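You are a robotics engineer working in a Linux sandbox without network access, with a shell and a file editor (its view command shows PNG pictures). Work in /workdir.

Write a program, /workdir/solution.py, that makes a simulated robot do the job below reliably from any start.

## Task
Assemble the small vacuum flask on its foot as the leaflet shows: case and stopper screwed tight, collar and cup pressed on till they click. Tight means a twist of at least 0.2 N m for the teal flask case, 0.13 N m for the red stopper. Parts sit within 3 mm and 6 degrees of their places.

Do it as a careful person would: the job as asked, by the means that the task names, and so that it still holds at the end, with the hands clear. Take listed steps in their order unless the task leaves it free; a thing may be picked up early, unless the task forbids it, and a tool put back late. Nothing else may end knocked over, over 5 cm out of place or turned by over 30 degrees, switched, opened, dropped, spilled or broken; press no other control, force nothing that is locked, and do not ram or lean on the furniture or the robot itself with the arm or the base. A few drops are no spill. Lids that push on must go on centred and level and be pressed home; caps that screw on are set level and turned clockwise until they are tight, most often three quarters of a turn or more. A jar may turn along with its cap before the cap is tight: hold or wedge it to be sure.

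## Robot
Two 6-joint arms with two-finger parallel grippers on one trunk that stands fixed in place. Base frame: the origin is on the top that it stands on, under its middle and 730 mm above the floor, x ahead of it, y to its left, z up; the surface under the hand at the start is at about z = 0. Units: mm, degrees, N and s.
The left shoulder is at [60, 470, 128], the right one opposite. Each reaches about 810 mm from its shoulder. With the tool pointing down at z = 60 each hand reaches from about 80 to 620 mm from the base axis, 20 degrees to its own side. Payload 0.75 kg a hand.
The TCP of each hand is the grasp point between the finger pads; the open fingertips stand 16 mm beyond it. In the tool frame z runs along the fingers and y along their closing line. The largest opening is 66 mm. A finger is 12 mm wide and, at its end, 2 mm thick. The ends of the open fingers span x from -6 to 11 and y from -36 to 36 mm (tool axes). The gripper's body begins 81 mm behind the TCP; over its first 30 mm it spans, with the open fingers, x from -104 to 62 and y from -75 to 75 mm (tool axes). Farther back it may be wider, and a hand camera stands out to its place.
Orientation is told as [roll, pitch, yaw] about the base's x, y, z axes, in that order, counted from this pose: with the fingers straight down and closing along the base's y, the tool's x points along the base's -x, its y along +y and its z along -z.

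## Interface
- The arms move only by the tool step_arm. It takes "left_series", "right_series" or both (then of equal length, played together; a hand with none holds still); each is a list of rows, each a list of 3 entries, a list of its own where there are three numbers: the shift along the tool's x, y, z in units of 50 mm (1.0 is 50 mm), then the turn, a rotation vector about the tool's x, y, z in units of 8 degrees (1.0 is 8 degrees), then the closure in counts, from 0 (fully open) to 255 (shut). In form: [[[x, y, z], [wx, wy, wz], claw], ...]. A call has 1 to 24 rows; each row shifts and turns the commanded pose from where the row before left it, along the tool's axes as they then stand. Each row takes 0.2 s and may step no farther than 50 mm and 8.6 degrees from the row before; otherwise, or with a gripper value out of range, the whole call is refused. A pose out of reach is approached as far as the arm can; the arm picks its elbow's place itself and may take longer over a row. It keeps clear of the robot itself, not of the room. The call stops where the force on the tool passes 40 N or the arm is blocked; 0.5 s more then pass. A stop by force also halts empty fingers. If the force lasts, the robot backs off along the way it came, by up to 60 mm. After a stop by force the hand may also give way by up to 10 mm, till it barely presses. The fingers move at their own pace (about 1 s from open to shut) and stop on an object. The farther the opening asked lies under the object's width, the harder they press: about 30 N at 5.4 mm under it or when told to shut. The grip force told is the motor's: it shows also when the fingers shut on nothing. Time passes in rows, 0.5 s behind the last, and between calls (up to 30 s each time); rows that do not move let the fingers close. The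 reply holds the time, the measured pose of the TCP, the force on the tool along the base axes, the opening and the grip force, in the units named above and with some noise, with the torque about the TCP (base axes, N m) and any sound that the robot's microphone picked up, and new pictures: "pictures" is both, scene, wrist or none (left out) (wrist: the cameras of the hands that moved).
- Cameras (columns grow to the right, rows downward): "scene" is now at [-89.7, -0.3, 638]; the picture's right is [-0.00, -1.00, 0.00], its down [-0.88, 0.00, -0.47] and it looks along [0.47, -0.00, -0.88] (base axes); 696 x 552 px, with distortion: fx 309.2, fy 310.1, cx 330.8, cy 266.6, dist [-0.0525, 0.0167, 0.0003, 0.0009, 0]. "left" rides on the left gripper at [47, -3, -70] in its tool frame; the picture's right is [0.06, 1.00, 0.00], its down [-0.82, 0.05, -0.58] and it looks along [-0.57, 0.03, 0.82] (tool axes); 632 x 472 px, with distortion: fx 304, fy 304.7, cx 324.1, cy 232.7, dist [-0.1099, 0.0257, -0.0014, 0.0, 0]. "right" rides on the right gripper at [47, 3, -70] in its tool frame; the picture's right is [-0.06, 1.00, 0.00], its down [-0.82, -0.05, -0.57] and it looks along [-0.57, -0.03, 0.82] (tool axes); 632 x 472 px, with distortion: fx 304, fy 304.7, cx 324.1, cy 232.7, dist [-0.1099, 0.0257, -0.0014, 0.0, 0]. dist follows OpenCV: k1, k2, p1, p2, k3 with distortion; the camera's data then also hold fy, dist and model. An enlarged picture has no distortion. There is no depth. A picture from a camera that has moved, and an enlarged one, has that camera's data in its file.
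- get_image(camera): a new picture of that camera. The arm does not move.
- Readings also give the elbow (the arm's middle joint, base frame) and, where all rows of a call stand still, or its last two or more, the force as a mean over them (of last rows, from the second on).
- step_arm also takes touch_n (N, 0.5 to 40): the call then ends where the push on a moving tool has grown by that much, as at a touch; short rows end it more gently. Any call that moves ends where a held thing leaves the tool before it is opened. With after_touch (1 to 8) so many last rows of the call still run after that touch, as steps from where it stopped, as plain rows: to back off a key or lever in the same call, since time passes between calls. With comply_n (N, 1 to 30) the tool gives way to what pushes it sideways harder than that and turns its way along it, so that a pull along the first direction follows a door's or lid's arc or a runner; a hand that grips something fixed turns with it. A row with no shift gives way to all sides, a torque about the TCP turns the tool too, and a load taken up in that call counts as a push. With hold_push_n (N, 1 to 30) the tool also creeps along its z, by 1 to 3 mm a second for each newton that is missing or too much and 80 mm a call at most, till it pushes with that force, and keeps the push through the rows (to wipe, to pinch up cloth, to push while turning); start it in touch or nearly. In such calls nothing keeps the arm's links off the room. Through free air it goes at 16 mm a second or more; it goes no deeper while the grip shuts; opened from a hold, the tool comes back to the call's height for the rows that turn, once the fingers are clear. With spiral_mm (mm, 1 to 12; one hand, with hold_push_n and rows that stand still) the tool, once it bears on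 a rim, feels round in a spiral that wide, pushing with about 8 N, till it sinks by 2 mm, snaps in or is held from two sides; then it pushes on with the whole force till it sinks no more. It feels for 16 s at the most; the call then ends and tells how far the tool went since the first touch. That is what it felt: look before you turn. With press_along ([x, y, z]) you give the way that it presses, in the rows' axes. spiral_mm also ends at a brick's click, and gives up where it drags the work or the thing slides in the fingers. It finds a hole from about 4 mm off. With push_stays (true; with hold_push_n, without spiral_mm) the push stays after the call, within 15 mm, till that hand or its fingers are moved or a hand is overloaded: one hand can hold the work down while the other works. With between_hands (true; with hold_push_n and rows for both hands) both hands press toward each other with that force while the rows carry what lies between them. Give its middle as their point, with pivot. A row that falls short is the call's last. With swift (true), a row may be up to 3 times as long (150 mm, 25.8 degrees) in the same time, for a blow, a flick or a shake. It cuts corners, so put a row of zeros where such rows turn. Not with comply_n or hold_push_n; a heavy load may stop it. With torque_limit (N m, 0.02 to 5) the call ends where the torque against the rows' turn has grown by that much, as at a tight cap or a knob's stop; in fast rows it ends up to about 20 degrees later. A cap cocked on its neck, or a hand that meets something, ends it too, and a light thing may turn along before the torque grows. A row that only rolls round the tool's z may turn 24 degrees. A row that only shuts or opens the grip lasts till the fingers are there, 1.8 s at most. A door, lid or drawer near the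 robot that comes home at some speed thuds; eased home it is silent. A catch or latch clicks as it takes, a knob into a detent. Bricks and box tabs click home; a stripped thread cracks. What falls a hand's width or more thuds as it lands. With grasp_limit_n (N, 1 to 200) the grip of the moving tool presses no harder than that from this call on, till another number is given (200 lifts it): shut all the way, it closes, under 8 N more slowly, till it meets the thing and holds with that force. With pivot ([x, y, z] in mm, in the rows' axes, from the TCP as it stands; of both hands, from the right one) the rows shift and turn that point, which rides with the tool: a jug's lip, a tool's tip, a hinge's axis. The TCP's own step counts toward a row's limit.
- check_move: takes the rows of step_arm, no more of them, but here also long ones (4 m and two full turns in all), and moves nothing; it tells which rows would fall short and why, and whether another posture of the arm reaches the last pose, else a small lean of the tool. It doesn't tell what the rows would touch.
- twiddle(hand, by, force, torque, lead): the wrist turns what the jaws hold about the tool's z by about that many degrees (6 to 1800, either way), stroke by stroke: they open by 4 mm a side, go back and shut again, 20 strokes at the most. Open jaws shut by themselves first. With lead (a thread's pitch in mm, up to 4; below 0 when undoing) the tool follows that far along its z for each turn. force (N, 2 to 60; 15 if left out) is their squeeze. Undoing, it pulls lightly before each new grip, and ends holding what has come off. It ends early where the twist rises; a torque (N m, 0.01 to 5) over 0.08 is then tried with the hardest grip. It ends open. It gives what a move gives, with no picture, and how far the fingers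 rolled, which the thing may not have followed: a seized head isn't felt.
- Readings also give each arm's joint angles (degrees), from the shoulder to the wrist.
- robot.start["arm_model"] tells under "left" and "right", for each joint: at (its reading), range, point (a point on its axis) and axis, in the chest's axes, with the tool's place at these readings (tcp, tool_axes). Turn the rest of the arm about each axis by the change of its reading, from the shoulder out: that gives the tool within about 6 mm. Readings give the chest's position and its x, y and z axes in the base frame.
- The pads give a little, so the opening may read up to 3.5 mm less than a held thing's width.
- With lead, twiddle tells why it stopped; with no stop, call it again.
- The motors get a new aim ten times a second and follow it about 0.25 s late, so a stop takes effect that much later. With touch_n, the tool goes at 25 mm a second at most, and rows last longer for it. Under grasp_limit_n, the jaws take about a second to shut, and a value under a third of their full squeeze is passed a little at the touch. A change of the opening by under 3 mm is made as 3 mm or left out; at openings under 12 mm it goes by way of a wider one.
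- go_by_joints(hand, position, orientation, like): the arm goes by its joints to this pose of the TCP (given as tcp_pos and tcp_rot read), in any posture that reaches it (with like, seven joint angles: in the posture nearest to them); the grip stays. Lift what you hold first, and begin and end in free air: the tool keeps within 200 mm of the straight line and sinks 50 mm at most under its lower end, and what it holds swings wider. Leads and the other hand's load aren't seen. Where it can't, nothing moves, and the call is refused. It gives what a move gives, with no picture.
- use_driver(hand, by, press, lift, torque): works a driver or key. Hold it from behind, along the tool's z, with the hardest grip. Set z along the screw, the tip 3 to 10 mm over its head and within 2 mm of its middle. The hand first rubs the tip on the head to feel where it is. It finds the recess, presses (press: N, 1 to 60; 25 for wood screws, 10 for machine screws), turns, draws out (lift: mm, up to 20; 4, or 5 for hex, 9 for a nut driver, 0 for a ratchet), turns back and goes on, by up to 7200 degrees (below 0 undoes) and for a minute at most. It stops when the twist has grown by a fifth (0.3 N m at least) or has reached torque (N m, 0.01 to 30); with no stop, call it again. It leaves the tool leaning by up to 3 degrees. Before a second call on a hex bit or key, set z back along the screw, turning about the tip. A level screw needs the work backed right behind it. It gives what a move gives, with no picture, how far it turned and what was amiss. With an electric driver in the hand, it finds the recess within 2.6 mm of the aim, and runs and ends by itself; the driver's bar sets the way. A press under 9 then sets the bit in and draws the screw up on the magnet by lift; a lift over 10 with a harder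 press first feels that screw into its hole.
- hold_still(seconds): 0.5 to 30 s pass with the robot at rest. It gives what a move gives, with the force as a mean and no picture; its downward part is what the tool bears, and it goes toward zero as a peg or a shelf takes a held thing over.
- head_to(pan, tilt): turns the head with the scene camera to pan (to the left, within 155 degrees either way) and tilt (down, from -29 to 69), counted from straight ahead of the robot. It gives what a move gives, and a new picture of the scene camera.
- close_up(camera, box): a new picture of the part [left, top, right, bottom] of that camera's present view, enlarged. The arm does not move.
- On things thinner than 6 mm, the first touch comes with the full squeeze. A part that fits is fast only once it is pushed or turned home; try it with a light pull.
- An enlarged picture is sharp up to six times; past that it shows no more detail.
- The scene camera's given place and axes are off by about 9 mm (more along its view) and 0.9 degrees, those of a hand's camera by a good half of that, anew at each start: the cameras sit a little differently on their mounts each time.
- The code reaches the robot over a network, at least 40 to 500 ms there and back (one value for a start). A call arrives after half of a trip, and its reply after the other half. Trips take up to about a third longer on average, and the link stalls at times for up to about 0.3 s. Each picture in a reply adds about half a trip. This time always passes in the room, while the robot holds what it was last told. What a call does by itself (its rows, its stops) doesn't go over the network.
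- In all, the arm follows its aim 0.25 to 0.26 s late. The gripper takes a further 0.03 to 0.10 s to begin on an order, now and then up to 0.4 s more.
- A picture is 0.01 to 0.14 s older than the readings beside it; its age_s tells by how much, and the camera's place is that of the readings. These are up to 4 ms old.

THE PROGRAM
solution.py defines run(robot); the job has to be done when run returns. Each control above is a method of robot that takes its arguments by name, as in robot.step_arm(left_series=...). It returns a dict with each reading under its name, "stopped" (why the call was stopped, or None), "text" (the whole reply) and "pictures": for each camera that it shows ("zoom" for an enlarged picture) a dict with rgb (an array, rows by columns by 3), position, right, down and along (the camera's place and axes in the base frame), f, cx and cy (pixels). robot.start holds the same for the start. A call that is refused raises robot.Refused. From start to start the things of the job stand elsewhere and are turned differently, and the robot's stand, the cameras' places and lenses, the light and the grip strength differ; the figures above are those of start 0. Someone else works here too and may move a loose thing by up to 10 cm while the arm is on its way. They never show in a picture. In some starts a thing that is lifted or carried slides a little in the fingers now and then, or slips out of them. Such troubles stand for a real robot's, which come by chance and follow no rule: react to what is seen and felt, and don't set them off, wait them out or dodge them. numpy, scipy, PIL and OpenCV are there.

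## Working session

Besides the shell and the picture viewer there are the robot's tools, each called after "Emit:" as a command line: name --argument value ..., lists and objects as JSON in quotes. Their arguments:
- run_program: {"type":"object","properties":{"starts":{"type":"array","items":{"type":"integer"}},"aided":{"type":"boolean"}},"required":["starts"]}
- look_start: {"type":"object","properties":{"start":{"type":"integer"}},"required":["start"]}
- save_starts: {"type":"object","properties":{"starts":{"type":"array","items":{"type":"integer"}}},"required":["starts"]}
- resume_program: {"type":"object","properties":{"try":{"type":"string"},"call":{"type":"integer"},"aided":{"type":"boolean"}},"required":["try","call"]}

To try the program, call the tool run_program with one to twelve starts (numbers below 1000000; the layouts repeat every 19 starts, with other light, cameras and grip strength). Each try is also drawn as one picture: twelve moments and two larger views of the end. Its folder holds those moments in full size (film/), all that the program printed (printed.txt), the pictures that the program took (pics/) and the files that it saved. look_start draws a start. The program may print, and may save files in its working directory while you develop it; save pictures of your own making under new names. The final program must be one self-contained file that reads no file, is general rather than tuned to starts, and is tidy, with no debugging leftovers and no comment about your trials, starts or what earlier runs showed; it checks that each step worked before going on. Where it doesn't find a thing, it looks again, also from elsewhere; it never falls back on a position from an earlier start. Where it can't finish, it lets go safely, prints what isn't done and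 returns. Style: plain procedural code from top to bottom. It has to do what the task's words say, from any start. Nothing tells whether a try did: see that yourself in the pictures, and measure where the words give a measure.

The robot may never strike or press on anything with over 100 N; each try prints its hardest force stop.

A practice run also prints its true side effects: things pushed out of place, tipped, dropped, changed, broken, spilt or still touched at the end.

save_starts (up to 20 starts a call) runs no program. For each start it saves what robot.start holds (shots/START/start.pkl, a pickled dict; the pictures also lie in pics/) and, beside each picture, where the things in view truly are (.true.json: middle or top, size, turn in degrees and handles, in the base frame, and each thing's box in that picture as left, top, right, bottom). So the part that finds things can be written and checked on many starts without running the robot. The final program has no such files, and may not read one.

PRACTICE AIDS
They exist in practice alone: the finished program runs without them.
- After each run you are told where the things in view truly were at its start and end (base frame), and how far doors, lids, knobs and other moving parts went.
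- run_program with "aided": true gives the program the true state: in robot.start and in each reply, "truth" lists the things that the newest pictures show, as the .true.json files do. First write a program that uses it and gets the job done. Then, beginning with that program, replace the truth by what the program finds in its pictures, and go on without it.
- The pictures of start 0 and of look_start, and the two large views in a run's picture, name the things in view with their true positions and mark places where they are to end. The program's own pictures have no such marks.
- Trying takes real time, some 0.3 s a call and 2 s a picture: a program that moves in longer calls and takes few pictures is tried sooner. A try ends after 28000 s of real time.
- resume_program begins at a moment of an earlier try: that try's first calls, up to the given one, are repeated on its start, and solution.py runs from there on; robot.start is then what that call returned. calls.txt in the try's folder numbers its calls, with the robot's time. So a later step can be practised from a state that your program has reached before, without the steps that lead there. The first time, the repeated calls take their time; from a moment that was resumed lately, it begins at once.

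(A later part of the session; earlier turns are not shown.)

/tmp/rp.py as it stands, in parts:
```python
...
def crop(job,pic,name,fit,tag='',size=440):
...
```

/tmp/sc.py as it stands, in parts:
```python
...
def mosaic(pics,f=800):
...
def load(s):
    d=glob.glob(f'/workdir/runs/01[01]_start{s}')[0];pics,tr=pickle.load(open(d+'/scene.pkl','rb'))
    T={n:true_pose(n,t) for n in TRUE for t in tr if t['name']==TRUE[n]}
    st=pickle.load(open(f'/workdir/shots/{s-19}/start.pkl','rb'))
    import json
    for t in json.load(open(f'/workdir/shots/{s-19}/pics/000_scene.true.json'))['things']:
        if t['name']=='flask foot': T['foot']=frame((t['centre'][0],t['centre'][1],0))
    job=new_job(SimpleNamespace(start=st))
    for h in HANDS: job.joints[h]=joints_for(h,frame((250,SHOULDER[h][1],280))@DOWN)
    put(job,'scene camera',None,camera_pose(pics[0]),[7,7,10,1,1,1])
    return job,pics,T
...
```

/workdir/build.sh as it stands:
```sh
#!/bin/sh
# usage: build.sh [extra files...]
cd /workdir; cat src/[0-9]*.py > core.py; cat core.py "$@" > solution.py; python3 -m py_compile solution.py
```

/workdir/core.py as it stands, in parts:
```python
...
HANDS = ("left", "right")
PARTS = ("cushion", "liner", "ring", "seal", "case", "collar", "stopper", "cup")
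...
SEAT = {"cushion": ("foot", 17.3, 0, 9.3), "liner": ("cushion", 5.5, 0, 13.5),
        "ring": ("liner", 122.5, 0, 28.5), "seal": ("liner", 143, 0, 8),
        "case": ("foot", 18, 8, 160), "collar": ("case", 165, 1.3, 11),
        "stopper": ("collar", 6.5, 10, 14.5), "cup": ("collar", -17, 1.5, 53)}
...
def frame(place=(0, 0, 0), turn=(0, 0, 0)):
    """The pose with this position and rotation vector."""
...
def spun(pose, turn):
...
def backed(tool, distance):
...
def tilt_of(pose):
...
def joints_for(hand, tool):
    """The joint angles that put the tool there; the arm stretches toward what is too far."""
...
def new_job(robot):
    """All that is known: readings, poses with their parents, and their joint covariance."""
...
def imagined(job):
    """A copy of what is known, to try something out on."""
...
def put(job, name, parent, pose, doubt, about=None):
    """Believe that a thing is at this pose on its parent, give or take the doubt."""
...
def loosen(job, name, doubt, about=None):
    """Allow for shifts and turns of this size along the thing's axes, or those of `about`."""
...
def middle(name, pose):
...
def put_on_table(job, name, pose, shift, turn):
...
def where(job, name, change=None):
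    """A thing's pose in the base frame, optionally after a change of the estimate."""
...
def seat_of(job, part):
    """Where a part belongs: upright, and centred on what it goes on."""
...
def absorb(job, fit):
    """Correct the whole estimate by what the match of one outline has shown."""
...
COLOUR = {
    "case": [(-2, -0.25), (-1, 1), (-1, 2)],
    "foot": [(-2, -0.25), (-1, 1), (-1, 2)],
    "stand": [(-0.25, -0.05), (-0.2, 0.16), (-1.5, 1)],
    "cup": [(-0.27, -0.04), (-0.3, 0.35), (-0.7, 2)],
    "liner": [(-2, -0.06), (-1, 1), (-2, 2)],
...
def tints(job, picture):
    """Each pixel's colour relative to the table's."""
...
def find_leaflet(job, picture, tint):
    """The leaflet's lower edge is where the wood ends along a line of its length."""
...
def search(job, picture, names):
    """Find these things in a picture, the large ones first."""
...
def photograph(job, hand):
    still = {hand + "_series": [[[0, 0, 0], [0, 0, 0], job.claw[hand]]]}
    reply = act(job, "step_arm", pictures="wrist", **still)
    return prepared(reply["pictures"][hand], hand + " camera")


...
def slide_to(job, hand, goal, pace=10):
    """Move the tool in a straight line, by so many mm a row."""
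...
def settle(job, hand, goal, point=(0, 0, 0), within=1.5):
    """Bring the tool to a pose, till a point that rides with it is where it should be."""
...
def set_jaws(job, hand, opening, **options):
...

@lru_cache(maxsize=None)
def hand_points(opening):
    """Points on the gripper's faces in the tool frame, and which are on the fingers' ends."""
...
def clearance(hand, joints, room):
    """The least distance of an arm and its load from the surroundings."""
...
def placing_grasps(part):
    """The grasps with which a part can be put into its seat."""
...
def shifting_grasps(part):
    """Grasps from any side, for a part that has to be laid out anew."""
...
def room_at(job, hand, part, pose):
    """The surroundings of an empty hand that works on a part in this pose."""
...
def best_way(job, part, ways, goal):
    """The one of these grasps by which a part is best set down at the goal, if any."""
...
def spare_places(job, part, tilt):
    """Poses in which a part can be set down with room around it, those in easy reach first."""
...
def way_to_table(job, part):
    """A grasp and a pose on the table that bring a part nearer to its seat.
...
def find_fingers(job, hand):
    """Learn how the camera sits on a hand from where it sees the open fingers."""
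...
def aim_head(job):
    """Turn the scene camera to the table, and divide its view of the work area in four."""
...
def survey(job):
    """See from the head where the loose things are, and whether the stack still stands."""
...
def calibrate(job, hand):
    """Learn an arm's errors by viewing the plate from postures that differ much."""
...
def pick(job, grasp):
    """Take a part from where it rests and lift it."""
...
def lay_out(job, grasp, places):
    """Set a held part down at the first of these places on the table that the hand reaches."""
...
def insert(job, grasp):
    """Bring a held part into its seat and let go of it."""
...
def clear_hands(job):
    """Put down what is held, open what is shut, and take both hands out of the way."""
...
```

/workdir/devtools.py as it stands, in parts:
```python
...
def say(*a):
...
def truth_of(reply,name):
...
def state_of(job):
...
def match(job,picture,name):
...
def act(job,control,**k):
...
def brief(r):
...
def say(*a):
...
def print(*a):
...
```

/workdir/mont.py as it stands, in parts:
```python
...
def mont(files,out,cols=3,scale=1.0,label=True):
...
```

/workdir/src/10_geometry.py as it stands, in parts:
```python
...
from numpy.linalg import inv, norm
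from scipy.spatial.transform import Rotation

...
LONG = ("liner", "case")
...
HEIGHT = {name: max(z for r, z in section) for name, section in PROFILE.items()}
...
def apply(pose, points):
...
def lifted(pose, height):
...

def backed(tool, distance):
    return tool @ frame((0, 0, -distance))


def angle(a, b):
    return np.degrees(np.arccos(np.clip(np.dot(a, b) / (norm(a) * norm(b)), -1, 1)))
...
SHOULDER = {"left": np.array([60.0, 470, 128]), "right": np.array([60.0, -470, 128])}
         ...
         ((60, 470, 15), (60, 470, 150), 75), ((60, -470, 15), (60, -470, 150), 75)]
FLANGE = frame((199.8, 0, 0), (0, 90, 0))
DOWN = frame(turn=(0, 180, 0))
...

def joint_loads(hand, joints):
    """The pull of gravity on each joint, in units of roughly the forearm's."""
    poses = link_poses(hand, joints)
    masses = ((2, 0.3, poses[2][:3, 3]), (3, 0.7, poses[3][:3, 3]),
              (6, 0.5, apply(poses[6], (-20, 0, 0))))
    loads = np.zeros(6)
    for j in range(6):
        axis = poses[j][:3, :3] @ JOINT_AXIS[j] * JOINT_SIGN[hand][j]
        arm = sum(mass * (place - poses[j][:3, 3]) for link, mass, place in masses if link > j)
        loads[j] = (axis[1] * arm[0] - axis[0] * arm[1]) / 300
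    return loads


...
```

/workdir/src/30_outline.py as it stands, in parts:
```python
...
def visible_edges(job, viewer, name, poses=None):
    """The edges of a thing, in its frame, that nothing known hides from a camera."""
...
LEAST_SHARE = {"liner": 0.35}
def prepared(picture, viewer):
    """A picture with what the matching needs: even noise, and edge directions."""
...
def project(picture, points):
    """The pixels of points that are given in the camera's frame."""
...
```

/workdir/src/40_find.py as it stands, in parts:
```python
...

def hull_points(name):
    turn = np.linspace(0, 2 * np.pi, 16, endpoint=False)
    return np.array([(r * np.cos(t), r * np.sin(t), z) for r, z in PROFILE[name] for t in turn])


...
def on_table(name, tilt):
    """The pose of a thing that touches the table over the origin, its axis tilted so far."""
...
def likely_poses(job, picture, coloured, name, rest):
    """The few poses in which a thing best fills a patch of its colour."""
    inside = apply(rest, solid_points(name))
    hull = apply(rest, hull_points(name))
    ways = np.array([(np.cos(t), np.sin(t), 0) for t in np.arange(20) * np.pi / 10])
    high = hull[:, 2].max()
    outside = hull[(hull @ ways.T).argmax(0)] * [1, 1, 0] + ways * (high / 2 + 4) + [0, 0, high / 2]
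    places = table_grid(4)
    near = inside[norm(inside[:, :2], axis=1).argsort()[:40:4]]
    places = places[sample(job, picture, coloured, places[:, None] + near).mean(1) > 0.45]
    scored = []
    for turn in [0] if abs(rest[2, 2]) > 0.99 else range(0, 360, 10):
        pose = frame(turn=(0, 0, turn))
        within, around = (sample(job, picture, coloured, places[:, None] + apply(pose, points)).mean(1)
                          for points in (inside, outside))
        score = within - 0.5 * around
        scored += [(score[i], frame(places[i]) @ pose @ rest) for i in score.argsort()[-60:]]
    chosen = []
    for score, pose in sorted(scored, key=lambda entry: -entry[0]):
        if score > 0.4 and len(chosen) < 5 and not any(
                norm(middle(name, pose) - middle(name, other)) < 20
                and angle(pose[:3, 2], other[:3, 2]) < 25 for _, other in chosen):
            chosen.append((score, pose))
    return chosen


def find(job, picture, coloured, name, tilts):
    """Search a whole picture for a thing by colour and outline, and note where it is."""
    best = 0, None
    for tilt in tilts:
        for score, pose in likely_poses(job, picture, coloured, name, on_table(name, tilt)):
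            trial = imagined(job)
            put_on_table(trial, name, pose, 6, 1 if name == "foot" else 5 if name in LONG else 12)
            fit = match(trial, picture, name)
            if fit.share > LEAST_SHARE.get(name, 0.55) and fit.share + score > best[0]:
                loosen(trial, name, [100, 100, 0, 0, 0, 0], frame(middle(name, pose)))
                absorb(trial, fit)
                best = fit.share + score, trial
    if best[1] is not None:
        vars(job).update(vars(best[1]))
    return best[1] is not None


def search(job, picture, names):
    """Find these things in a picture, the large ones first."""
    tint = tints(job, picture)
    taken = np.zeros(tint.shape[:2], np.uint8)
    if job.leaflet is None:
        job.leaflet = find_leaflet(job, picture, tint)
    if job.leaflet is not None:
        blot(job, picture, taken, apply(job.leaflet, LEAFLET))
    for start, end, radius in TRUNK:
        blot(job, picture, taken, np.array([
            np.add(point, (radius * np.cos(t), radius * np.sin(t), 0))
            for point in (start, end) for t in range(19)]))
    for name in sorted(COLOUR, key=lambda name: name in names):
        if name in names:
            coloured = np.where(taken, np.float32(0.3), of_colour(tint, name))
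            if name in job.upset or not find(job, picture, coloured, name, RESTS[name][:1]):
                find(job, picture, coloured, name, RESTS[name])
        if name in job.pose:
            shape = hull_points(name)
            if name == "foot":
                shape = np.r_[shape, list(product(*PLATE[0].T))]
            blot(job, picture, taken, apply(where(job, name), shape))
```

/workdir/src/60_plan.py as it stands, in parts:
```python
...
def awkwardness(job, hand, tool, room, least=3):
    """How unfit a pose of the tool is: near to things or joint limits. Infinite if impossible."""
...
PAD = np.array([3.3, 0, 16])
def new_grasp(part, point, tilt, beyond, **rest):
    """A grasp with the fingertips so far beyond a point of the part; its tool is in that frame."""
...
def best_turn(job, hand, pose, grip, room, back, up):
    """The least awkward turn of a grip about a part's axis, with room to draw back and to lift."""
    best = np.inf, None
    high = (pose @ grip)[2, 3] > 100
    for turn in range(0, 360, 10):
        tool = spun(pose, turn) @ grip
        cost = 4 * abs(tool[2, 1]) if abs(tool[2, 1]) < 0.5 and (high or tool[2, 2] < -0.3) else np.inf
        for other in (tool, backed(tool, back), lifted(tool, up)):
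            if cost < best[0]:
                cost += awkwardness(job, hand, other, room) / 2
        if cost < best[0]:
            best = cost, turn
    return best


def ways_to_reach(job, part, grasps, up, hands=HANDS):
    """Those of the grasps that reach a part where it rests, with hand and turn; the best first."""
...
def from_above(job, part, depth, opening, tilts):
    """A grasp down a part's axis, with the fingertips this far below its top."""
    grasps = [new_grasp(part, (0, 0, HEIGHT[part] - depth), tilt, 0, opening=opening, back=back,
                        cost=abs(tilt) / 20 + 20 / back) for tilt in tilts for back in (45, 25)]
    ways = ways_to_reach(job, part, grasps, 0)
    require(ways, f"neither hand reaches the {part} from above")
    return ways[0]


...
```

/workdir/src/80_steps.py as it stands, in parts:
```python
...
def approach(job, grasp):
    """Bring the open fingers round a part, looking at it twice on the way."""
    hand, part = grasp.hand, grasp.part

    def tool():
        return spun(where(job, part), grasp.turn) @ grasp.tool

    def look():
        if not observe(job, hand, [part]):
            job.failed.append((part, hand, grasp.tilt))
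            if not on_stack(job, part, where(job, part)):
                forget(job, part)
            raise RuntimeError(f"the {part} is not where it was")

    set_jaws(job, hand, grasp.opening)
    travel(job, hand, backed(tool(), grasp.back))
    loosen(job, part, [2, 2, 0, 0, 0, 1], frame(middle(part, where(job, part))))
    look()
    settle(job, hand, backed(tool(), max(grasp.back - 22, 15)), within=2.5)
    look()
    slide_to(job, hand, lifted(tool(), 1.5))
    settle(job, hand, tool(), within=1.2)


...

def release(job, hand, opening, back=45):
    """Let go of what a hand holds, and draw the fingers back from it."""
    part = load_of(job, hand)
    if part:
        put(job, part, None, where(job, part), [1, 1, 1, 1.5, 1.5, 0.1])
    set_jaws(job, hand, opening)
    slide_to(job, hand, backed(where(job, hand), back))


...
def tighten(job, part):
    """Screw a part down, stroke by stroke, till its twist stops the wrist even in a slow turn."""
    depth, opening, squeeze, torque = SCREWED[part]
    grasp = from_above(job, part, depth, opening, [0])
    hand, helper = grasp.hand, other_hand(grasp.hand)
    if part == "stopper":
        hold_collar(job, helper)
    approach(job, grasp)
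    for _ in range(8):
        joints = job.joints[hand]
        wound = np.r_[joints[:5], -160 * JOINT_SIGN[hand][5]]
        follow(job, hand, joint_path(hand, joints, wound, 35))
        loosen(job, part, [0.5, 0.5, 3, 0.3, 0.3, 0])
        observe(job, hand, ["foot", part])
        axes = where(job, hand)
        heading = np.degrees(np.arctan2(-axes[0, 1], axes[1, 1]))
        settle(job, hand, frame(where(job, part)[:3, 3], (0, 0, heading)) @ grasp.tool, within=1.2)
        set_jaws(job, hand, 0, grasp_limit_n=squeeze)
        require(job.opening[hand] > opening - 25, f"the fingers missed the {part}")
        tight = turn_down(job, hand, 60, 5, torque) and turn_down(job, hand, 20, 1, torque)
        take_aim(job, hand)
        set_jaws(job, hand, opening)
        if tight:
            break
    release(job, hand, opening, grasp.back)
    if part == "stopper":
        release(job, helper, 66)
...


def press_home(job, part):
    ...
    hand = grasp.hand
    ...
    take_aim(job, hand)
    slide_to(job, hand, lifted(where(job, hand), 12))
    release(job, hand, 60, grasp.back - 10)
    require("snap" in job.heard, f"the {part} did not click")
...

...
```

```bash
cd /workdir && cat /tmp/t6.out; cat > /tmp/c2.py <<'E'
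import sys; sys.path.insert(0,'/tmp')
from sc import *
job,pics,T=load(21);pic=prepared(mosaic(pics[1:],750),'scene camera')
job.leaflet=find_leaflet(job,pic,tints(job,pic));T['stand']=frame((62,129,0))@T['foot']
for n in T: put(job,n,None,T[n],[.1]*6);print(n,T[n][:3,3],T[n][:3,2])
put(job,'cushion',None,seat_of(job,'cushion'),[.1]*6);job.done.append('cushion')
print(job.leaflet)
pose=where(job,'liner');room=room_at(job,'left','liner',pose);room.opening=65
for g in placing_grasps('liner'):
  for turn in (0,180):
    tool=spun(pose,turn)@g.tool
    if tool[2,2]<-.3 and g.cost<.6: print(g.tilt,turn,tool[:3,2],joints_for('left',tool),clearance('left',joints_for('left',tool),room),joints_for('left',backed(tool,90)))
E
python3 /tmp/c2.py; grep -A3 "> mount liner" runs/028_start2/dev.txt | cut -c1-200
```

```text
cushion [ 62. 321.   0.] [0. 0. 1.]
liner [40.91 70.57 23.5 ] [-0.42  0.91  0.  ]
ring [241. 352.   0.] [0. 0. 1.]
seal [378. 136.   0.] [0. 0. 1.]
case [ 210.84 -245.54   29.5 ] [1.   0.02 0.  ]
collar [310.  26.   0.] [0. 0. 1.]
stopper [ 225. -119.    0.] [0. 0. 1.]
cup [  48. -263.    0.] [0. 0. 1.]
foot [200.  30.   0.] [0. 0. 1.]
stand [262. 159.   0.] [0. 0. 1.]
[[  1.   0.   0. 414.]
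 [  0.   1.   0.  20.]
 [  0.   0.   1.   0.]
 [  0.   0.   0.   1.]]
> mount liner
> plan_move liner
< plan_move ({'part': 'liner', 'width': 29.5, 'tilt': -90, 'opening': 40, 'cost': np.float64(8.65162024323751), 'hand': 'left', 'turn': 230}, None) cpu 0.4
> pick
```

```bash
cd /workdir && python3 - <<'E'
s=open('src/60_plan.py').read()
s=s.replace("if abs(tool[2, 1]) < 0.5 and (high or tool[2, 2] < -0.3) else np.inf","if tool[2, 3] > 100 or tool[2, 2] < -0.3 else np.inf").replace("    high = (pose @ grip)[2, 3] > 100\n","")
open('src/60_plan.py','w').write(s)
E
./build.sh devtools.py; cat /tmp/t6.out;  timeout 560 python3 /tmp/t7.py; cat /tmp/t6.out
```

```text
19 [250.  30.] Tl45(0.8) Pl0,45(1.0) Tl45(1.2) HOLD-90(0.9) free 0 Pl10,45(1.2) 10
20 [250. -20.] Tr45(0.9) Pr10,45(1.2) Tr25(1.5) HOLD-90(0.9) free 0 Pr10,45(1.2) 9
21 [200.  30.] lin:l-80,40(8.9) Tl45(1.2) Pl0,45(1.3) Tl45(1.4) HOLD-90(0.9) free 0 Pl10,45(1.4) 9
22 [300.  30.] Tl45(1.1) Pl10,45(1.1) Tl25(2.0) HOLD-90(0.9) free 2 Pl10,45(1.2) 11
23 [250.  80.] cas:r-90,66(2.8) Tl45(0.7) Pl0,45(0.7) Tl45(0.8) HOLD-90(0.9) free 1 Pl0,45(0.8) 12
24 [300. -70.] Tr45(0.7) Pr0,45(0.8) Tr45(0.9) HOLD-90(0.9) free 0 Pr0,45(1.1) 11
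25 [300.  30.] Tl45(1.1) Pl10,45(1.1) Tl25(2.0) HOLD-90(0.9) free 2 Pl10,45(1.2) 11
26 [300.  30.] Tl45(1.1) Pl10,45(1.1) Tl25(2.0) HOLD-90(1.0) free 2 Pl10,45(1.2) 11
27 [300. -70.] Tr45(0.7) Pr0,45(0.8) Tr45(0.9) HOLD-90(0.9) free 0 Pr0,45(1.1) 10
28 [ 250. -120.] Tr45(0.6) Pr0,45(0.6) Tr45(0.7) HOLD-90(0.9) free 1 Pr0,45(0.7) 11
29 [250. -70.] Tr45(0.7) Pr0,45(0.7) Tr45(0.8) HOLD-90(0.9) free 1 Pr0,45(0.9) 9
30 [300.  30.] Tl45(1.1) Pl10,45(1.1) Tl25(2.0) HOLD-90(0.9) free 2 Pl10,45(1.2) 10
31 [200.  30.] Tl45(1.2) Pl0,45(1.3) Tl45(1.4) HOLD-90(0.9) free 0 Pl10,45(1.4) 11
32 [300. -20.] Tr25(1.4) Pr10,45(1.1) neither hand reaches the stopper from above Pr10,45(1.3) 11
33 [250.  80.] Tl45(0.7) Pl0,45(0.7) Tl45(0.8) HOLD-90(0.9) free 1 Pl0,45(0.8) 10
34 [300.  30.] lin:l-80,57(4.5) Tl45(1.1) Pl10,45(1.1) Tl25(2.0) HOLD-90(0.9) free 1 Pl10,45(1.2) 10
35 [250.  80.] [liner relay left -120 to [236. 200.  24.]] Tl45(0.7) Pl0,45(0.7) Tl45(0.8) HOLD-90(0.9) free 1 Pl0,45(0.8) 16
36 [250. -20.] Tr45(0.9) Pr10,45(1.2) Tr25(1.5) HOLD-90(0.9) free 0 Pr10,45(1.2) 9
37 [300.  30.] Tl45(1.1) Pl10,45(1.1) Tl25(2.0) HOLD-90(0.9) free 2 Pl10,45(1.2) 9
19 None {} leaf [477. -10.] 1 35 2.5 {'case': 0.7, 'liner': 0.51}
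20 None {} leaf [465. -30.] 0 34 2.3 {'case': 0.73, 'liner': 0.48}
21 None {'liner': (array([-11.,  13.,  -0.]), 177)} leaf [414.  20.] 0 35 2.4 {'case': 0.42, 'liner': 0.5, 'collar': 0.42}
22 None {} leaf [507.   0.] 0 34 2.3 {'case': 0.56, 'liner': 0.52}
23 None {} leaf [480.  80.] 0 38 2.7 {'case': 0.71, 'liner': 0.54}
24 None {} leaf [534. -60.] 0 38 2.2 {'case': 0.51, 'liner': 0.69}
25 None {} leaf [531.  50.] 0 33 2.0 {'case': 0.64, 'liner': 0.57}
26 None {} leaf [519. -20.] 4 36 2.3 {'case': 0.46, 'liner': 0.48}
27 None {} leaf [519. -50.] 0 35 2.0 {'case': 0.55, 'liner': 0.56}
28 None {} leaf [ 498. -100.] -1 37 2.1 {'case': 0.74, 'liner': 0.43, 'collar': 0.45}
29 None {} leaf [ 450. -110.] 0 36 2.1 {'case': 0.46, 'liner': 0.44}
30 None {} leaf [543.  30.] 1 38 1.9 {'case': 0.55, 'stand': 0.41, 'liner': 0.58, 'collar': 0.41}
31 None {} leaf [417.  30.] 1 36 2.3 {'case': 0.57, 'liner': 0.42}
32 None {'liner': (array([  2., -12.,  -0.]), 179)} leaf [528. -70.] -3 34 2.1 {'case': 0.77, 'liner': 0.62}
33 None {} leaf [468.  50.] -1 38 2.4 {'case': 0.81, 'liner': 0.53}
34 None {} leaf [534.  20.] 0 34 2.3 {'case': 0.5, 'liner': 0.47, 'collar': 0.42}
35 None {} leaf [462. 110.] 0 38 2.4 {'case': 0.93, 'liner': 0.42}
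36 None {'liner': (array([-3.,  4., -0.]), 3)} leaf [471. -20.] 0 32 2.2 {'case': 0.72}
37 None {} leaf [549.  30.] 3 34 2.5 {'case': 0.76, 'liner': 0.52}
```

```bash
cd /workdir && cat > /tmp/ed.py <<'E'
def sub(f,a,b,n=1):
    s=open('/workdir/src/'+f).read(); assert s.count(a)>=1,(f,a); assert n!=1 or s.count(a)==1,(f,a,s.count(a)); open('/workdir/src/'+f,'w').write(s.replace(a,b))
def between(f,a,b,new):
    s=open('/workdir/src/'+f).read(); i=s.index(a); j=s.index(b,i) if b else len(s); open('/workdir/src/'+f,'w').write(s[:i]+new+s[j:])
E
python3 - <<'E'
exec(open('/tmp/ed.py').read())
sub('10_geometry.py','''def backed(tool, distance):
    return tool @ frame((0, 0, -distance))


''','')
sub('10_geometry.py','''def joint_loads(''','''def backed(hand, tool, distance):
    """The tool drawn back along its fingers, leaning toward the shoulder if the arm is too short."""
    tool = tool @ frame((0, 0, -distance))
    for _ in range(12):
        shoulder = apply(inv(tool), SHOULDER[hand])
        if norm(shoulder + [0, 0, FLANGE[0, 3]]) < REACH:
            break
        tool = tool @ frame(turn=np.cross(shoulder, (0, 0, 1)) / norm(shoulder[:2]))
    return tool


def joint_loads(''')
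sub('10_geometry.py','FLANGE = frame(','REACH = 597\nFLANGE = frame(')
sub('60_plan.py','backed(tool, back)','backed(hand, tool, back)')
sub('60_plan.py','''        for other in (tool, backed(hand, tool, back), lifted(tool, up)):
            if cost < best[0]:
                cost += awkwardness(job, hand, other, room) / 2
''','''        if cost < best[0]:
            cost += awkwardness(job, hand, tool, room) / 2
        if cost < best[0]:
            cost += sum(awkwardness(job, hand, other, room)
                        for other in (backed(hand, tool, back), lifted(tool, up))) / 2
''')
sub('80_steps.py','backed(tool(), ','backed(hand, tool(), ',2)
sub('80_steps.py','def release(job, hand, opening, back=45):','def release(job, hand, opening):')
sub('80_steps.py','backed(where(job, hand), back)','backed(hand, where(job, hand), 45)')
sub('80_steps.py','release(job, hand, opening, grasp.back)','release(job, hand, opening)')
sub('80_steps.py','''    slide_to(job, hand, lifted(where(job, hand), 12))
    release(job, hand, 60, grasp.back - 10)''','''    slide_to(job, hand, backed(hand, where(job, hand), 12))
    release(job, hand, 60)''')
between('60_plan.py','    grasps = [new_grasp(part, (0, 0, HEIGHT[part] - depth)','    ways = ways_to_reach(job, part, grasps, 0)\n','''    grasps = [new_grasp(part, (-PAD[0], 0, HEIGHT[part] - depth), tilt, 0, opening=opening, back=45,
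                        cost=abs(tilt) / max(tilts)) for tilt in tilts]
''')
sub('80_steps.py','from_above(job, part, depth, opening, [0])','from_above(job, part, depth, opening, (0, 1.5, 3))')
between('80_steps.py','        axes = where(job, hand)\n','        set_jaws(job, hand, 0, grasp_limit_n=squeeze)','''        tool = spun(where(job, part), grasp.turn) @ grasp.tool
        rolled = inv(tool) @ where(job, hand)
        settle(job, hand, spun(tool, np.degrees(np.arctan2(rolled[1, 0], rolled[0, 0]))), within=1.2)
''')
E
./build.sh devtools.py; cat > /tmp/c3.py <<'E'
import sys; sys.path.insert(0,'/tmp')
from sc import *
out=[]
for s in (21,32,24,36,25,30,22,27):
    job,pics,T=load(s);pic=prepared(mosaic(pics[1:],750),'scene camera');search(job,pic,list(COLOUR))
    c=project(pic,apply(inv(where(job,'scene camera')),middle('liner',where(job,'liner'))))
    im=cv2.resize(pic['rgb'],None,fx=2,fy=2,interpolation=cv2.INTER_CUBIC)
    P,_=visible_edges(job,'scene camera','liner')
    for u in project(pic,apply(inv(where(job,'scene camera'))@where(job,'liner'),P))[::2]: cv2.circle(im,(int(u[0]*2+.5),int(u[1]*2+.5)),1,(0,255,0),-1)
    out.append(Image.fromarray(im).crop(tuple(np.r_[c*2-200,c*2+200].astype(int))))
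mont(out,'/tmp/a.png',4,1)
E
python3 /tmp/c3.py
```

```text
(no output)
```

View /tmp/a.png

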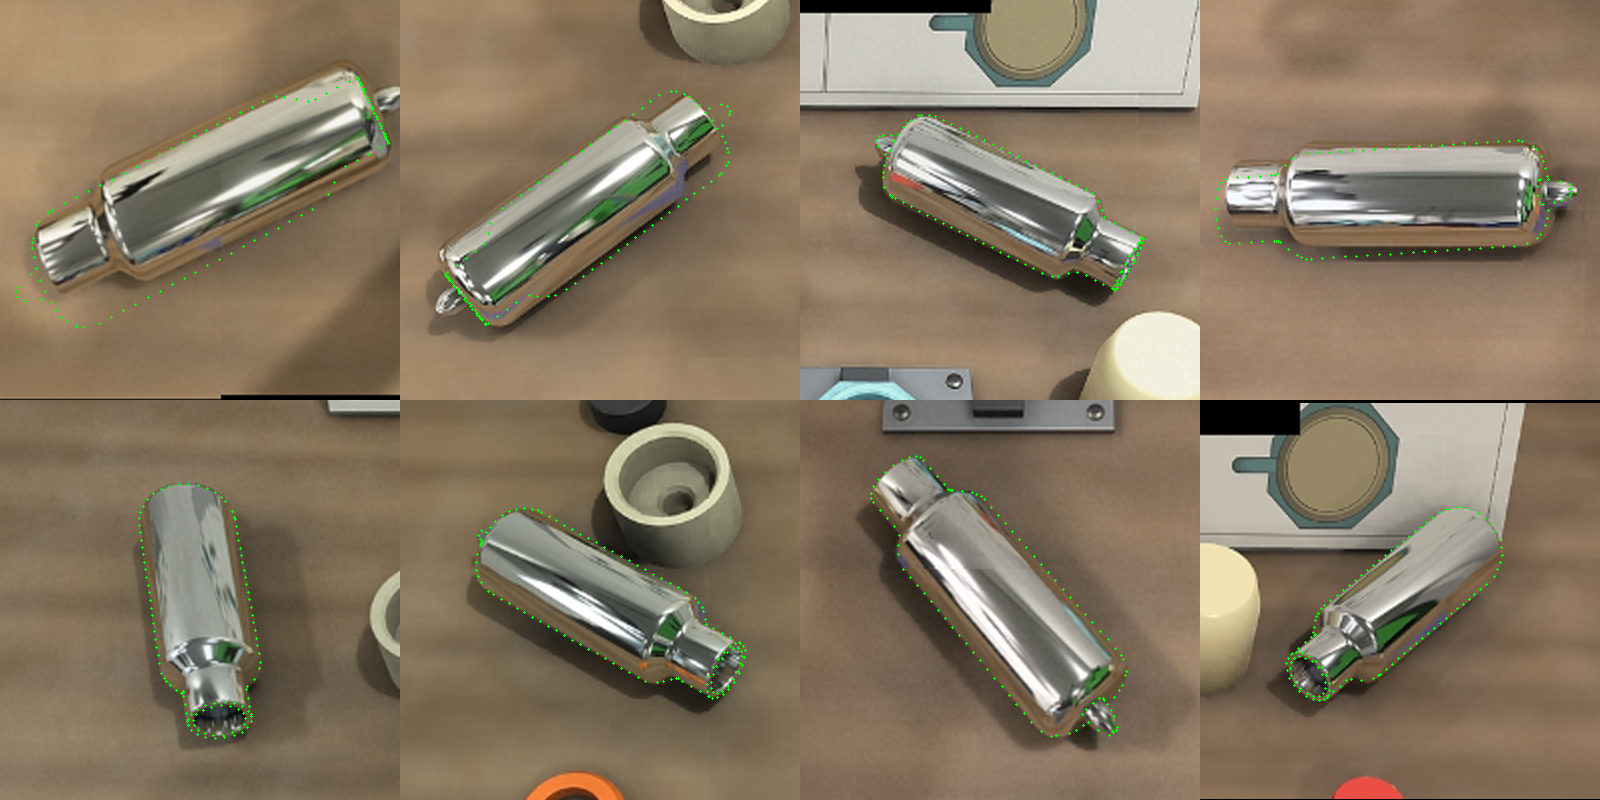

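```bash
cd /workdir && python3 - <<'E'
exec(open('/tmp/ed.py').read())
sub('10_geometry.py','from scipy.spatial','from scipy.optimize import minimize\nfrom scipy.spatial')
sub('40_find.py','''def hull_points(name):''','''@lru_cache(maxsize=None)
def hull_points(name):''')
sub('40_find.py','''            chosen.append((score, pose))
    return chosen
''','''            chosen.append(pose)
    return chosen
''')
sub('40_find.py','for _, other in chosen','for other in chosen')
between('40_find.py','def find(job','def search','''def overlap(picture, view, coloured, name, pose):
    """How well the patch that a thing would fill in this pose agrees with its colour, up to 1."""
    rings = apply(pose, hull_points(name)).reshape(-1, 16, 3)
    if name == "liner":
        # Its sides mirror the table, and only a strip along its top shows as grey.
        spokes = rings - rings.mean(1, keepdims=True)
        rings = rings - 0.3 * spokes + norm(spokes, axis=2, keepdims=True) * [0, 0, 0.36]
    pixels = project(picture, apply(view, rings))
    low = np.clip(pixels.min((0, 1)) - 12, 0, picture["size"] - 1).astype(int)
    high = np.clip(pixels.max((0, 1)) + 12, 1, picture["size"]).astype(int)
    window = coloured[low[1]:high[1], low[0]:high[0]]
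    patch = np.zeros(window.shape, np.uint8)
    corners = [np.roll(pixels - low, shift, (0, 1)) for shift in ((0, 0), (0, 1), (1, 1), (1, 0))]
    for facet in (8 * np.stack(corners, 2)).astype(np.int32).reshape(-1, 4, 2):
        cv2.fillConvexPoly(patch, facet, 1, shift=3)
    return np.minimum(patch, window).sum() / (np.maximum(patch, window > 0.5).sum() + 1)


def best_overlap(job, picture, coloured, name, pose):
    """Shift and turn a thing on the table till it covers its colour best."""
    view, about = inv(where(job, picture["viewer"])), frame(middle(name, pose))
    turning = 0 if abs(pose[2, 2]) > 0.99 else 150 / HEIGHT[name]

    def moved(step):
        return about @ frame((*step[:2], 0), (0, 0, step[2] * turning)) @ inv(about) @ pose

    best = minimize(lambda step: -overlap(picture, view, coloured, name, moved(step)), np.zeros(3),
                    method="Nelder-Mead",
                    options=dict(initial_simplex=5 * np.eye(4, 3, -1), xatol=0.7, fatol=0.02))
    return -best.fun, moved(best.x)


def find(job, picture, coloured, name, tilts):
    """Search a whole picture for a thing by colour and outline, and note where it is."""
    best = 0, None
    for tilt in tilts:
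        for pose in likely_poses(job, picture, coloured, name, on_table(name, tilt)):
            score, pose = best_overlap(job, picture, coloured, name, pose)
            trial = imagined(job)
            shift, turn = (1.2, 1) if name == "liner" else (3, 1 if name == "foot" else 6)
            put_on_table(trial, name, pose, shift, turn)
            fit = match(trial, picture, name)
            score += fit.share * (0.2 if name == "liner" else 1)
            if fit.share > LEAST_SHARE.get(name, 0.55) and score > best[0]:
                loosen(trial, name, [100, 100, 0, 0, 0, 0], frame(middle(name, pose)))
                absorb(trial, fit)
                best = score, trial
    if best[1] is not None:
        vars(job).update(vars(best[1]))
    return best[1] is not None


''')
E
./build.sh devtools.py; cat > /tmp/t6.py <<'E'
import sys; sys.path.insert(0,'/tmp')
from sc import *
import time,core
_m=core.match;rec=[];_b=core.best_overlap;last=[0]
def b2(*a):
    r=_b(*a);last[0]=r[0];return r
def m2(job,pic,n):
    f=_m(job,pic,n);rec.append((n,f.share,middle(n,f.pose),f.pose[:3,2],last[0]));return f
core.match=m2;core.best_overlap=b2
for s in range(19,38):
    job,pics,T=load(s);pic=prepared(mosaic(pics[1:],750),'scene camera');t=time.time();rec.clear()
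    search(job,pic,list(COLOUR));T['stand']=frame((62,129,0))@T['foot']
    d={n:middle(n,where(job,n))-middle(n,T[n]) for n in job.pose if n in T};m=np.median(list(d.values()),0)
    bad={n:(np.round(d[n]-m),round(angle(where(job,n)[:3,2],T[n][:3,2]))) for n in d if norm(d[n]-m)>8 or angle(where(job,n)[:3,2],T[n][:3,2])>3}
    wrong={};right={}
    for n,sh,c,a,o in rec:
        D=wrong if norm(c-middle(n,T[n])-m)>15 or angle(a,T[n][:3,2])>10 else right
        D[n]=max(D.get(n,(0,0)),(round(float(o),2),round(float(sh),2)))
    print(s,[n for n in T if n not in d],bad,m[:2].round(),round(time.time()-t,1),'minov',min((v,k) for k,v in right.items()),{k:(right.get(k),v) for k,v in wrong.items() if k in LONG or v[1]>.5})
E
python3 /tmp/t6.py
```

```text
19 [] {} [4. 3.] 2.6 minov ((0.79, 0.96), 'case') {'case': ((0.79, 0.96), (0.74, 0.67)), 'liner': ((0.92, 0.74), (0.83, 0.46))}
20 [] {} [-4. -3.] 2.5 minov ((0.81, 0.74), 'liner') {'case': ((0.9, 0.96), (0.86, 0.72)), 'liner': ((0.81, 0.74), (0.74, 0.54))}
21 [] {} [-5. -6.] 2.5 minov ((0.78, 0.74), 'cup') {'case': ((0.9, 0.82), (0.86, 0.41)), 'liner': ((0.9, 0.52), (0.8, 0.5))}
22 [] {} [-10.   1.] 2.5 minov ((0.84, 0.77), 'cup') {'case': ((0.92, 0.67), (0.87, 0.51)), 'liner': ((0.89, 0.75), (0.81, 0.47))}
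23 [] {} [1. 0.] 3.0 minov ((0.77, 0.94), 'case') {'case': ((0.77, 0.94), (0.73, 0.71)), 'liner': ((0.9, 0.75), (0.82, 0.5))}
24 [] {} [ 2. -6.] 2.6 minov ((0.73, 0.76), 'collar') {'case': ((0.9, 0.74), (0.85, 0.53)), 'liner': ((0.87, 0.83), (0.78, 0.66))}
25 [] {} [0. 6.] 2.5 minov ((0.83, 0.69), 'collar') {'case': ((0.89, 0.83), (0.85, 0.63)), 'liner': ((0.89, 0.67), (0.82, 0.55))}
26 [] {} [-2. -4.] 2.7 minov ((0.86, 0.65), 'liner') {'case': ((0.89, 0.81), (0.83, 0.46)), 'liner': ((0.86, 0.65), (0.8, 0.37))}
27 [] {} [-10.  -1.] 2.3 minov ((0.7, 0.83), 'liner') {'case': ((0.91, 0.93), (0.87, 0.55)), 'liner': ((0.7, 0.83), (0.74, 0.5))}
28 [] {} [-3.  8.] 2.5 minov ((0.77, 0.74), 'collar') {'case': (None, (0.8, 0.73)), 'liner': ((0.84, 0.79), (0.78, 0.48))}
29 [] {} [-14.   5.] 2.4 minov ((0.7, 0.74), 'seal') {'case': ((0.76, 0.96), (0.71, 0.46)), 'liner': ((0.88, 0.81), (0.81, 0.52))}
30 [] {} [-1. 10.] 2.3 minov ((0.85, 0.65), 'stand') {'case': (None, (0.83, 0.85)), 'liner': ((0.89, 0.68), (0.81, 0.56))}
31 [] {'cup': (array([ 8., -3.,  0.]), 0), 'stopper': (array([10.,  0., -0.]), 0)} [-8.  3.] 2.7 minov ((0.68, 0.7), 'cup') {'case': ((0.79, 0.93), (0.76, 0.52)), 'liner': ((0.85, 0.67), (0.8, 0.17))}
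32 [] {} [-2.  4.] 2.3 minov ((0.85, 0.78), 'foot') {'case': (None, (0.82, 0.77)), 'liner': ((0.92, 0.66), (0.82, 0.65))}
33 [] {} [ 9. -3.] 2.7 minov ((0.68, 0.71), 'cup') {'case': (None, (0.81, 0.81)), 'liner': ((0.87, 0.76), (0.78, 0.63))}
34 [] {} [ 9. -3.] 2.5 minov ((0.82, 0.83), 'case') {'case': ((0.82, 0.83), (0.78, 0.49)), 'liner': ((0.87, 0.61), (0.77, 0.47))}
35 [] {} [-6.  6.] 2.6 minov ((0.87, 0.77), 'collar') {'case': ((0.91, 0.92), (0.86, 0.51)), 'liner': ((0.95, 0.63), (0.85, 0.46))}
36 [] {} [1. 4.] 2.2 minov ((0.81, 0.95), 'case') {'case': ((0.81, 0.95), (0.76, 0.72)), 'liner': ((0.93, 0.78), (0.84, 0.44))}
37 [] {} [ 1. 11.] 2.6 minov ((0.78, 0.7), 'cup') {'case': (None, (0.86, 0.76)), 'liner': ((0.92, 0.67), (0.85, 0.49))}
```

```bash
cd /workdir && python3 - <<'E'
exec(open('/tmp/ed.py').read())
sub('40_find.py','''    return np.minimum(patch, window).sum() / (np.maximum(patch, window > 0.5).sum() + 1)''','''    hits = patch[window == 1].sum()
    return hits / ((window == 1).sum() + patch[window == 0].sum() + 0.1 * (patch.sum() - hits) + 1)''')
sub('40_find.py','(0.2 if name == "liner" else 1)','(0.3 if name == "liner" else 1)')
E
./build.sh devtools.py; python3 /tmp/t6.py | sed "s/minov.*'liner': ((/((/"; cat > /tmp/h1.py <<'E'

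def run(robot):
    job = new_job(robot)
    for hand in HANDS: find_fingers(job, hand)
    aim_head(job);clear_hands(job);survey(job)
    for hand in HANDS: calibrate(job, hand)
    def state(part):
        r=act(job,'head_to',pan=0,tilt=63);t=truth_of(r,part)
        say('STATE',part,'true',t and (t['centre'],t['tilt'],t['yaw']),'est',part in job.pose and (middle(part,where(job,part)).round(),round(tilt_of(where(job,part)))))
        return t and t['tilt']
    foot=where(job,'foot')
    import core_stub
E
cat > /tmp/h1.py <<'E'

_seat_of=seat_of
def seat_of(job,part):
    return _seat_of(job,part) if SEAT[part][0] in job.done or part=='cushion' else lifted(where(job,'foot'),150)
_search=search
def search(job,picture,names):
    if set(names)&job.upset:
        pickle.dump((names,{k:v for k,v in picture.items() if k not in('smooth','ridges')},state_of(job),None,job.reply.get('truth')),open(f's{CALLS[0]:03d}.pkl','wb'))
    _search(job,picture,names)
def run(robot):
    job = new_job(robot)
    for hand in HANDS: find_fingers(job, hand)
    aim_head(job);clear_hands(job);survey(job)
    for hand in HANDS: calibrate(job, hand)
    def state(part):
        r=act(job,'head_to',pan=0,tilt=63);t=truth_of(r,part);survey(job)
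        print('STATE',part,'true',t and (t['centre'],t['tilt']),'est',part in job.pose and (middle(part,where(job,part)).round(),round(tilt_of(where(job,part)))))
        return tilt_of(where(job,part))
    def tip(part):
        pose=where(job,part);ways=ways_to_reach(job,part,shifting_grasps(part),35)
        for tilt in (180,115,110,105,100,90):
            near=[g for g in ways if abs(abs(g.tilt)-tilt)<62]
            for place in islice(spare_places(job,part,tilt),16 if near else 0):
                g=best_way(job,part,near[:30],place)
                if g: say('TIP',brief(g),brief(place));return g,place
    names=[p for p in PARTS if p not in LONG]
    if robot.start['left_tcp_pos'][0]<340: names=names[::-1]
    for part in names:
        try:
            tilt=0
            for _ in range(2):
                if tilt>170: break
                job.grasp,place=tip(part);pick(job,job.grasp);lay_out(job,job.grasp,[place]);tilt=state(part)
            for _ in range(4):
                if tilt<20: break
                job.grasp,place=way_to_table(job,part);pick(job,job.grasp);lay_out(job,job.grasp,chain([place],spare_places(job,part,tilt_of(place))));tilt=state(part)
        except Exception as e:
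            print('Trouble',part,repr(e))
            try: clear_hands(job);survey(job)
            except Exception as e: print('Trouble',repr(e))
E
./build.sh devtools.py /tmp/h1.py
```

```text
19 [] {} [4. 3.] 2.5 ((0.91, 0.74), (0.83, 0.44))}
20 [] {} [-4. -2.] 2.4 ((0.81, 0.74), (0.74, 0.47))}
21 [] {} [-5. -7.] 2.5 ((0.9, 0.52), (0.83, 0.28))}
22 [] {} [-10.   1.] 2.5 ((0.88, 0.76), (0.81, 0.47))}
23 [] {} [1. 1.] 3.0 ((0.9, 0.76), (0.81, 0.49))}
24 [] {} [ 2. -6.] 2.6 ((0.87, 0.83), (0.77, 0.67))}
25 [] {} [0. 5.] 2.5 ((0.89, 0.67), (0.82, 0.55))}
26 [] {} [-2. -4.] 2.8 ((0.86, 0.65), (0.79, 0.36))}
27 [] {} [-11.  -6.] 2.5 ((0.78, 0.81), (0.77, 0.52))}
28 [] {} [-3.  8.] 2.7 ((0.84, 0.79), (0.77, 0.54))}
29 [] {} [-14.   6.] 2.7 ((0.87, 0.81), (0.8, 0.45))}
30 [] {} [-2. 10.] 2.6 ((0.89, 0.69), (0.8, 0.53))}
31 [] {'stopper': (array([ 8.,  0., -0.]), 0)} [-8.  2.] 2.7 ((0.86, 0.65), (0.79, 0.23))}
32 [] {} [-2.  3.] 2.5 ((0.92, 0.66), (0.81, 0.63))}
33 [] {} [ 9. -3.] 3.0 ((0.87, 0.78), (0.76, 0.53))}
34 [] {} [ 9. -3.] 2.6 ((0.86, 0.61), (0.77, 0.42))}
35 [] {} [-6.  6.] 2.7 ((0.95, 0.63), (0.84, 0.46))}
36 [] {} [ 0. -2.] 2.3 ((0.92, 0.37), (0.83, 0.43))}
37 [] {} [ 1. 11.] 2.7 ((0.92, 0.67), (0.84, 0.49))}
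```

Emit:
run_program --starts '[0]' --aided true

```text
start 0: the program ran to its end; ended at 680 s after 384 calls; force stops 0; side effects: none; picture: runs/029_start0/film.png
truly, at the start (base frame, mm): black liner cushion middle [226.0, 178.0, 10.0], turned -175.0 degrees; silvered glass liner middle [260.0, 303.0, 24.0], turned 67.0 degrees; orange shoulder ring middle [93.0, 129.0, 7.0], turned -72.0 degrees; white mouth seal middle [108.0, 38.0, 6.0], turned -49.0 degrees; teal flask case middle [379.0, -123.0, 24.0], turned -6.0 degrees; cream pouring collar middle [251.0, -195.0, 11.0], turned -10.0 degrees; red stopper middle [420.0, 24.0, 15.0], turned -72.0 degrees; cream cup middle [272.0, -320.0, 29.0], turned -162.0 degrees; flask foot middle [250.0, 30.0, 16.0], turned -90.0 degrees; flask leaflet middle [575.0, -8.0, 133.0], turned -89.0 degrees
truly, at the end (base frame, mm): black liner cushion middle [196.0, 248.0, 19.0], turned -177.0 degrees; silvered glass liner middle [260.0, 303.0, 24.0], turned 67.0 degrees; orange shoulder ring middle [93.0, 129.0, 7.0], turned -72.0 degrees; white mouth seal middle [99.0, 46.0, 6.0], turned -57.0 degrees; teal flask case middle [379.0, -123.0, 24.0], turned -6.0 degrees; cream pouring collar middle [232.0, -213.0, 11.0], turned 10.0 degrees; red stopper middle [404.0, 244.0, 15.0], turned -112.0 degrees; cream cup middle [267.0, -378.0, 29.0], turned -165.0 degrees; burnt flower die middle [220.0, 640.0, 16.0], turned -90.0 degrees; silver foil guide middle [260.0, 820.0, 40.0], turned -90.0 degrees; new flower die middle [260.0, 820.0, 32.0], turned -90.0 degrees; black die frame middle [260.0, 820.0, 29.0], turned -90.0 degrees
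#74 STATE cushion true ([200.0, 245.0, 19.0], 90) est (array([201., 242.,  20.]), 90)
#105 STATE cushion true ([200.0, 242.0, 10.0], 180) est (array([201., 240.,  10.]), 180)
#139 STATE cushion true ([196.0, 247.0, 19.0], 90) est (array([195., 244.,  20.]), 90)
#170 STATE cushion true ([243.0, 201.0, 19.0], 90) est (array([242., 197.,  20.]), 90)
#200 STATE cushion true ([199.0, 242.0, 10.0], 180) est (array([199., 238.,  10.]), 180)
#231 STATE cushion true ([196.0, 248.0, 19.0], 90) est (array([195., 245.,  20.]), 90)
#245 Trouble ring RuntimeError('the fingers missed the ring')
#267 Trouble seal RuntimeError('the seal slipped out of the fingers')
#309 STATE collar true ([281.0, -172.0, 11.0], 180) est (array([ 282., -175.,   10.]), 180)
#345 STATE collar true ([232.0, -213.0, 11.0], 0) est (array([ 234., -216.,   10.]), 0)
#358 Trouble stopper RuntimeError('there is no place to put the stopper down')
#379 Trouble cup RuntimeError('the cup is not where it was')
```

```bash
cd /workdir && grep -n "TIP\|^< way_to_table\|^!!\|LOST\|^< lower\|grasp_limit" runs/029_start0/dev.txt | sed "s/step_arm //; s/'\(left\|right\)_series': //; s/  */ /g; s/part=[a-z]* //; s/np.float64//" | cut -c1-220
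```

```text
47:TIP tilt=-40 width=40 squeeze=3 opening=56 back=60.0 cost=2.1 hand=left turn=350 [200. 249. 23.] axis [-0. -0.98 -0.17]
58: #52 137.1s l {2, 'grasp_limit_n': 3} at [235.1 172.7 17. ] F [-2.0, 1.7, 0.5] open 38.1 grip 3.3 
77:< lower -0.4919136811779765 cpu 0.0
88:!! STATE cushion true ([200.0, 245.0, 19.0], 90) est (array([201., 242., 20.]), 90)
89:TIP tilt=-125 width=40 squeeze=3 opening=56 back=60.0 cost=2.8 hand=left turn=180 [200. 240. 19.] axis [ 0. 0. -1.]
98: #82 186.6s l {2, 'grasp_limit_n': 3} at [197. 249.5 26.3] F [-0.4, -1.0, 2.5] open 38.1 grip 3.2 
119:< lower 0.27287614227456913 cpu 0.0
129:!! STATE cushion true ([200.0, 242.0, 10.0], 180) est (array([201., 240., 10.]), 180)
131:< way_to_table ['tilt=135 width=40 squeeze=3 opening=56 back=60.0 cost=1.9 hand=left turn=80', '[200. 231. 19.] axis [0. 0.97 0.26]'] cpu 6.0
142: #115 240.6s l {2, 'grasp_limit_n': 3} at [200.8 227.8 15.4] F [-0.9, 2.6, 3.2] open 38.8 grip 4.5 
161:< lower -1.5518846953637357 cpu 0.0
171:!! STATE cushion true ([196.0, 247.0, 19.0], 90) est (array([195., 244., 20.]), 90)
173:< way_to_table ['tilt=-95 width=40 squeeze=3 opening=56 back=65.0 cost=0.8 hand=left turn=180', '[247. 193. 20.] axis [-0.71 0.71 0. ]'] cpu 4.1
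182: #147 292.7s l {2, 'grasp_limit_n': 3} at [193.9 241.1 24.1] F [-0.3, 0.1, 1.6] open 38.1 grip 2.2 
200:< lower -1.8844364380139638 cpu 0.0
210:!! STATE cushion true ([243.0, 201.0, 19.0], 90) est (array([242., 197., 20.]), 90)
214:< way_to_table ['tilt=50 width=40 squeeze=3 opening=56 back=60.0 cost=2.0 hand=left turn=0', '[200. 240. 0.] axis [0. 0. 1.]'] cpu 3.5
223: #178 337.9s l {2, 'grasp_limit_n': 3} at [247.4 190.4 26.3] F [0.4, -0.4, 0.4] open 38.1 grip 3.0 
240:< lower -0.30293155865959775 cpu 0.0
250:!! STATE cushion true ([199.0, 242.0, 10.0], 180) est (array([199., 238., 10.]), 180)
252:< way_to_table ['tilt=135 width=40 squeeze=3 opening=56 back=60.0 cost=1.9 hand=left turn=80', '[200. 231. 19.] axis [0. 0.97 0.26]'] cpu 6.2
261: #208 389.9s l {2, 'grasp_limit_n': 3} at [200. 228.5 14.7] F [0.9, -2.8, -1.0] open 39.1 grip 2.2 
279:< lower -0.6266226311184866 cpu 0.0
289:!! STATE cushion true ([196.0, 248.0, 19.0], 90) est (array([195., 245., 20.]), 90)
290:TIP tilt=-45 width=51.0 squeeze=10 opening=66 back=62.5 cost=3.6 hand=left turn=10 [396. 236. 27.] axis [ 0.68 0.68 -0.26]
305: #245 449.7s l {2, 'grasp_limit_n': 10} at [104.7 127.2 14.1] F [6.4, 11.6, 29.7] open 64.6 grip 8.8 
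306:!! Trouble ring RuntimeError('the fingers missed the ring')
312:TIP tilt=-45 width=38 squeeze=3 opening=54 back=56.0 cost=3.1 hand=left turn=50 [356. 316. 21.] axis [ 0.68 0.68 -0.26]
326: #265 484.6s l {2, 'grasp_limit_n': 3} at [110.6 46.3 14.3] F [2.8, -0.2, 13.7] open 36.7 grip 4.6 
328:LOST 267 stopped in row 4 (left hand): the held thing left the tool; the commanded pose is now the measured one None [('left', array([108., 51., 43.]), 16.7), ('right', array([ 244., -470., 281.]), 66.0)]
329:!! Trouble seal RuntimeError('the seal slipped out of the fingers')
338:TIP tilt=60 width=49.0 squeeze=15 opening=65 back=61.5 cost=4.5 hand=right turn=280 [ 280. -210. 30.] axis [ 0. 0.94 -0.34]
349: #286 520.5s r {2, 'grasp_limit_n': 15} at [ 251.3 -187.7 23.5] F [-1.5, -1.5, 1.7] open 47.6 grip 13.1 
370:< lower 0.4501642013300291 cpu 0.0
380:!! STATE collar true ([281.0, -172.0, 11.0], 180) est (array([ 282., -175., 10.]), 180)
382:< way_to_table ['tilt=-125 width=49.0 squeeze=15 opening=65 back=61.5 cost=4.3 hand=right turn=70', '[ 240. -230. 19.] axis [-0. -0.97 0.26]'] cpu 5.0
397: #323 578.6s r {2, 'grasp_limit_n': 15} at [ 273.9 -162.4 17.9] F [0.9, -1.9, 5.3] open 46.6 grip 14.4 
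414:< lower 2.9854748879032726 cpu 0.0
424:!! STATE collar true ([232.0, -213.0, 11.0], 0) est (array([ 234., -216., 10.]), 0)
425:TIP tilt=60 width=37.0 squeeze=15 opening=53 back=58.5 cost=2.3 hand=left turn=280 [390. 230. 27.] axis [ 0.66 0.66 -0.34]
436: #355 632.2s l {2, 'grasp_limit_n': 15} at [421.5 25.4 27.6] F [-2.1, 1.8, 0.5] open 36.7 grip 14.6 
445:!! Trouble stopper RuntimeError('there is no place to put the stopper down')
458:< lower 1.0888760170118026 cpu 0.0
467:TIP tilt=65 width=59.0 squeeze=15 opening=66 back=69.5 cost=2.3 hand=right turn=120 [ 294. -280. 46.] axis [ 0.91 0. -0.42]
472:!! Trouble cup RuntimeError('the cup is not where it was')
```

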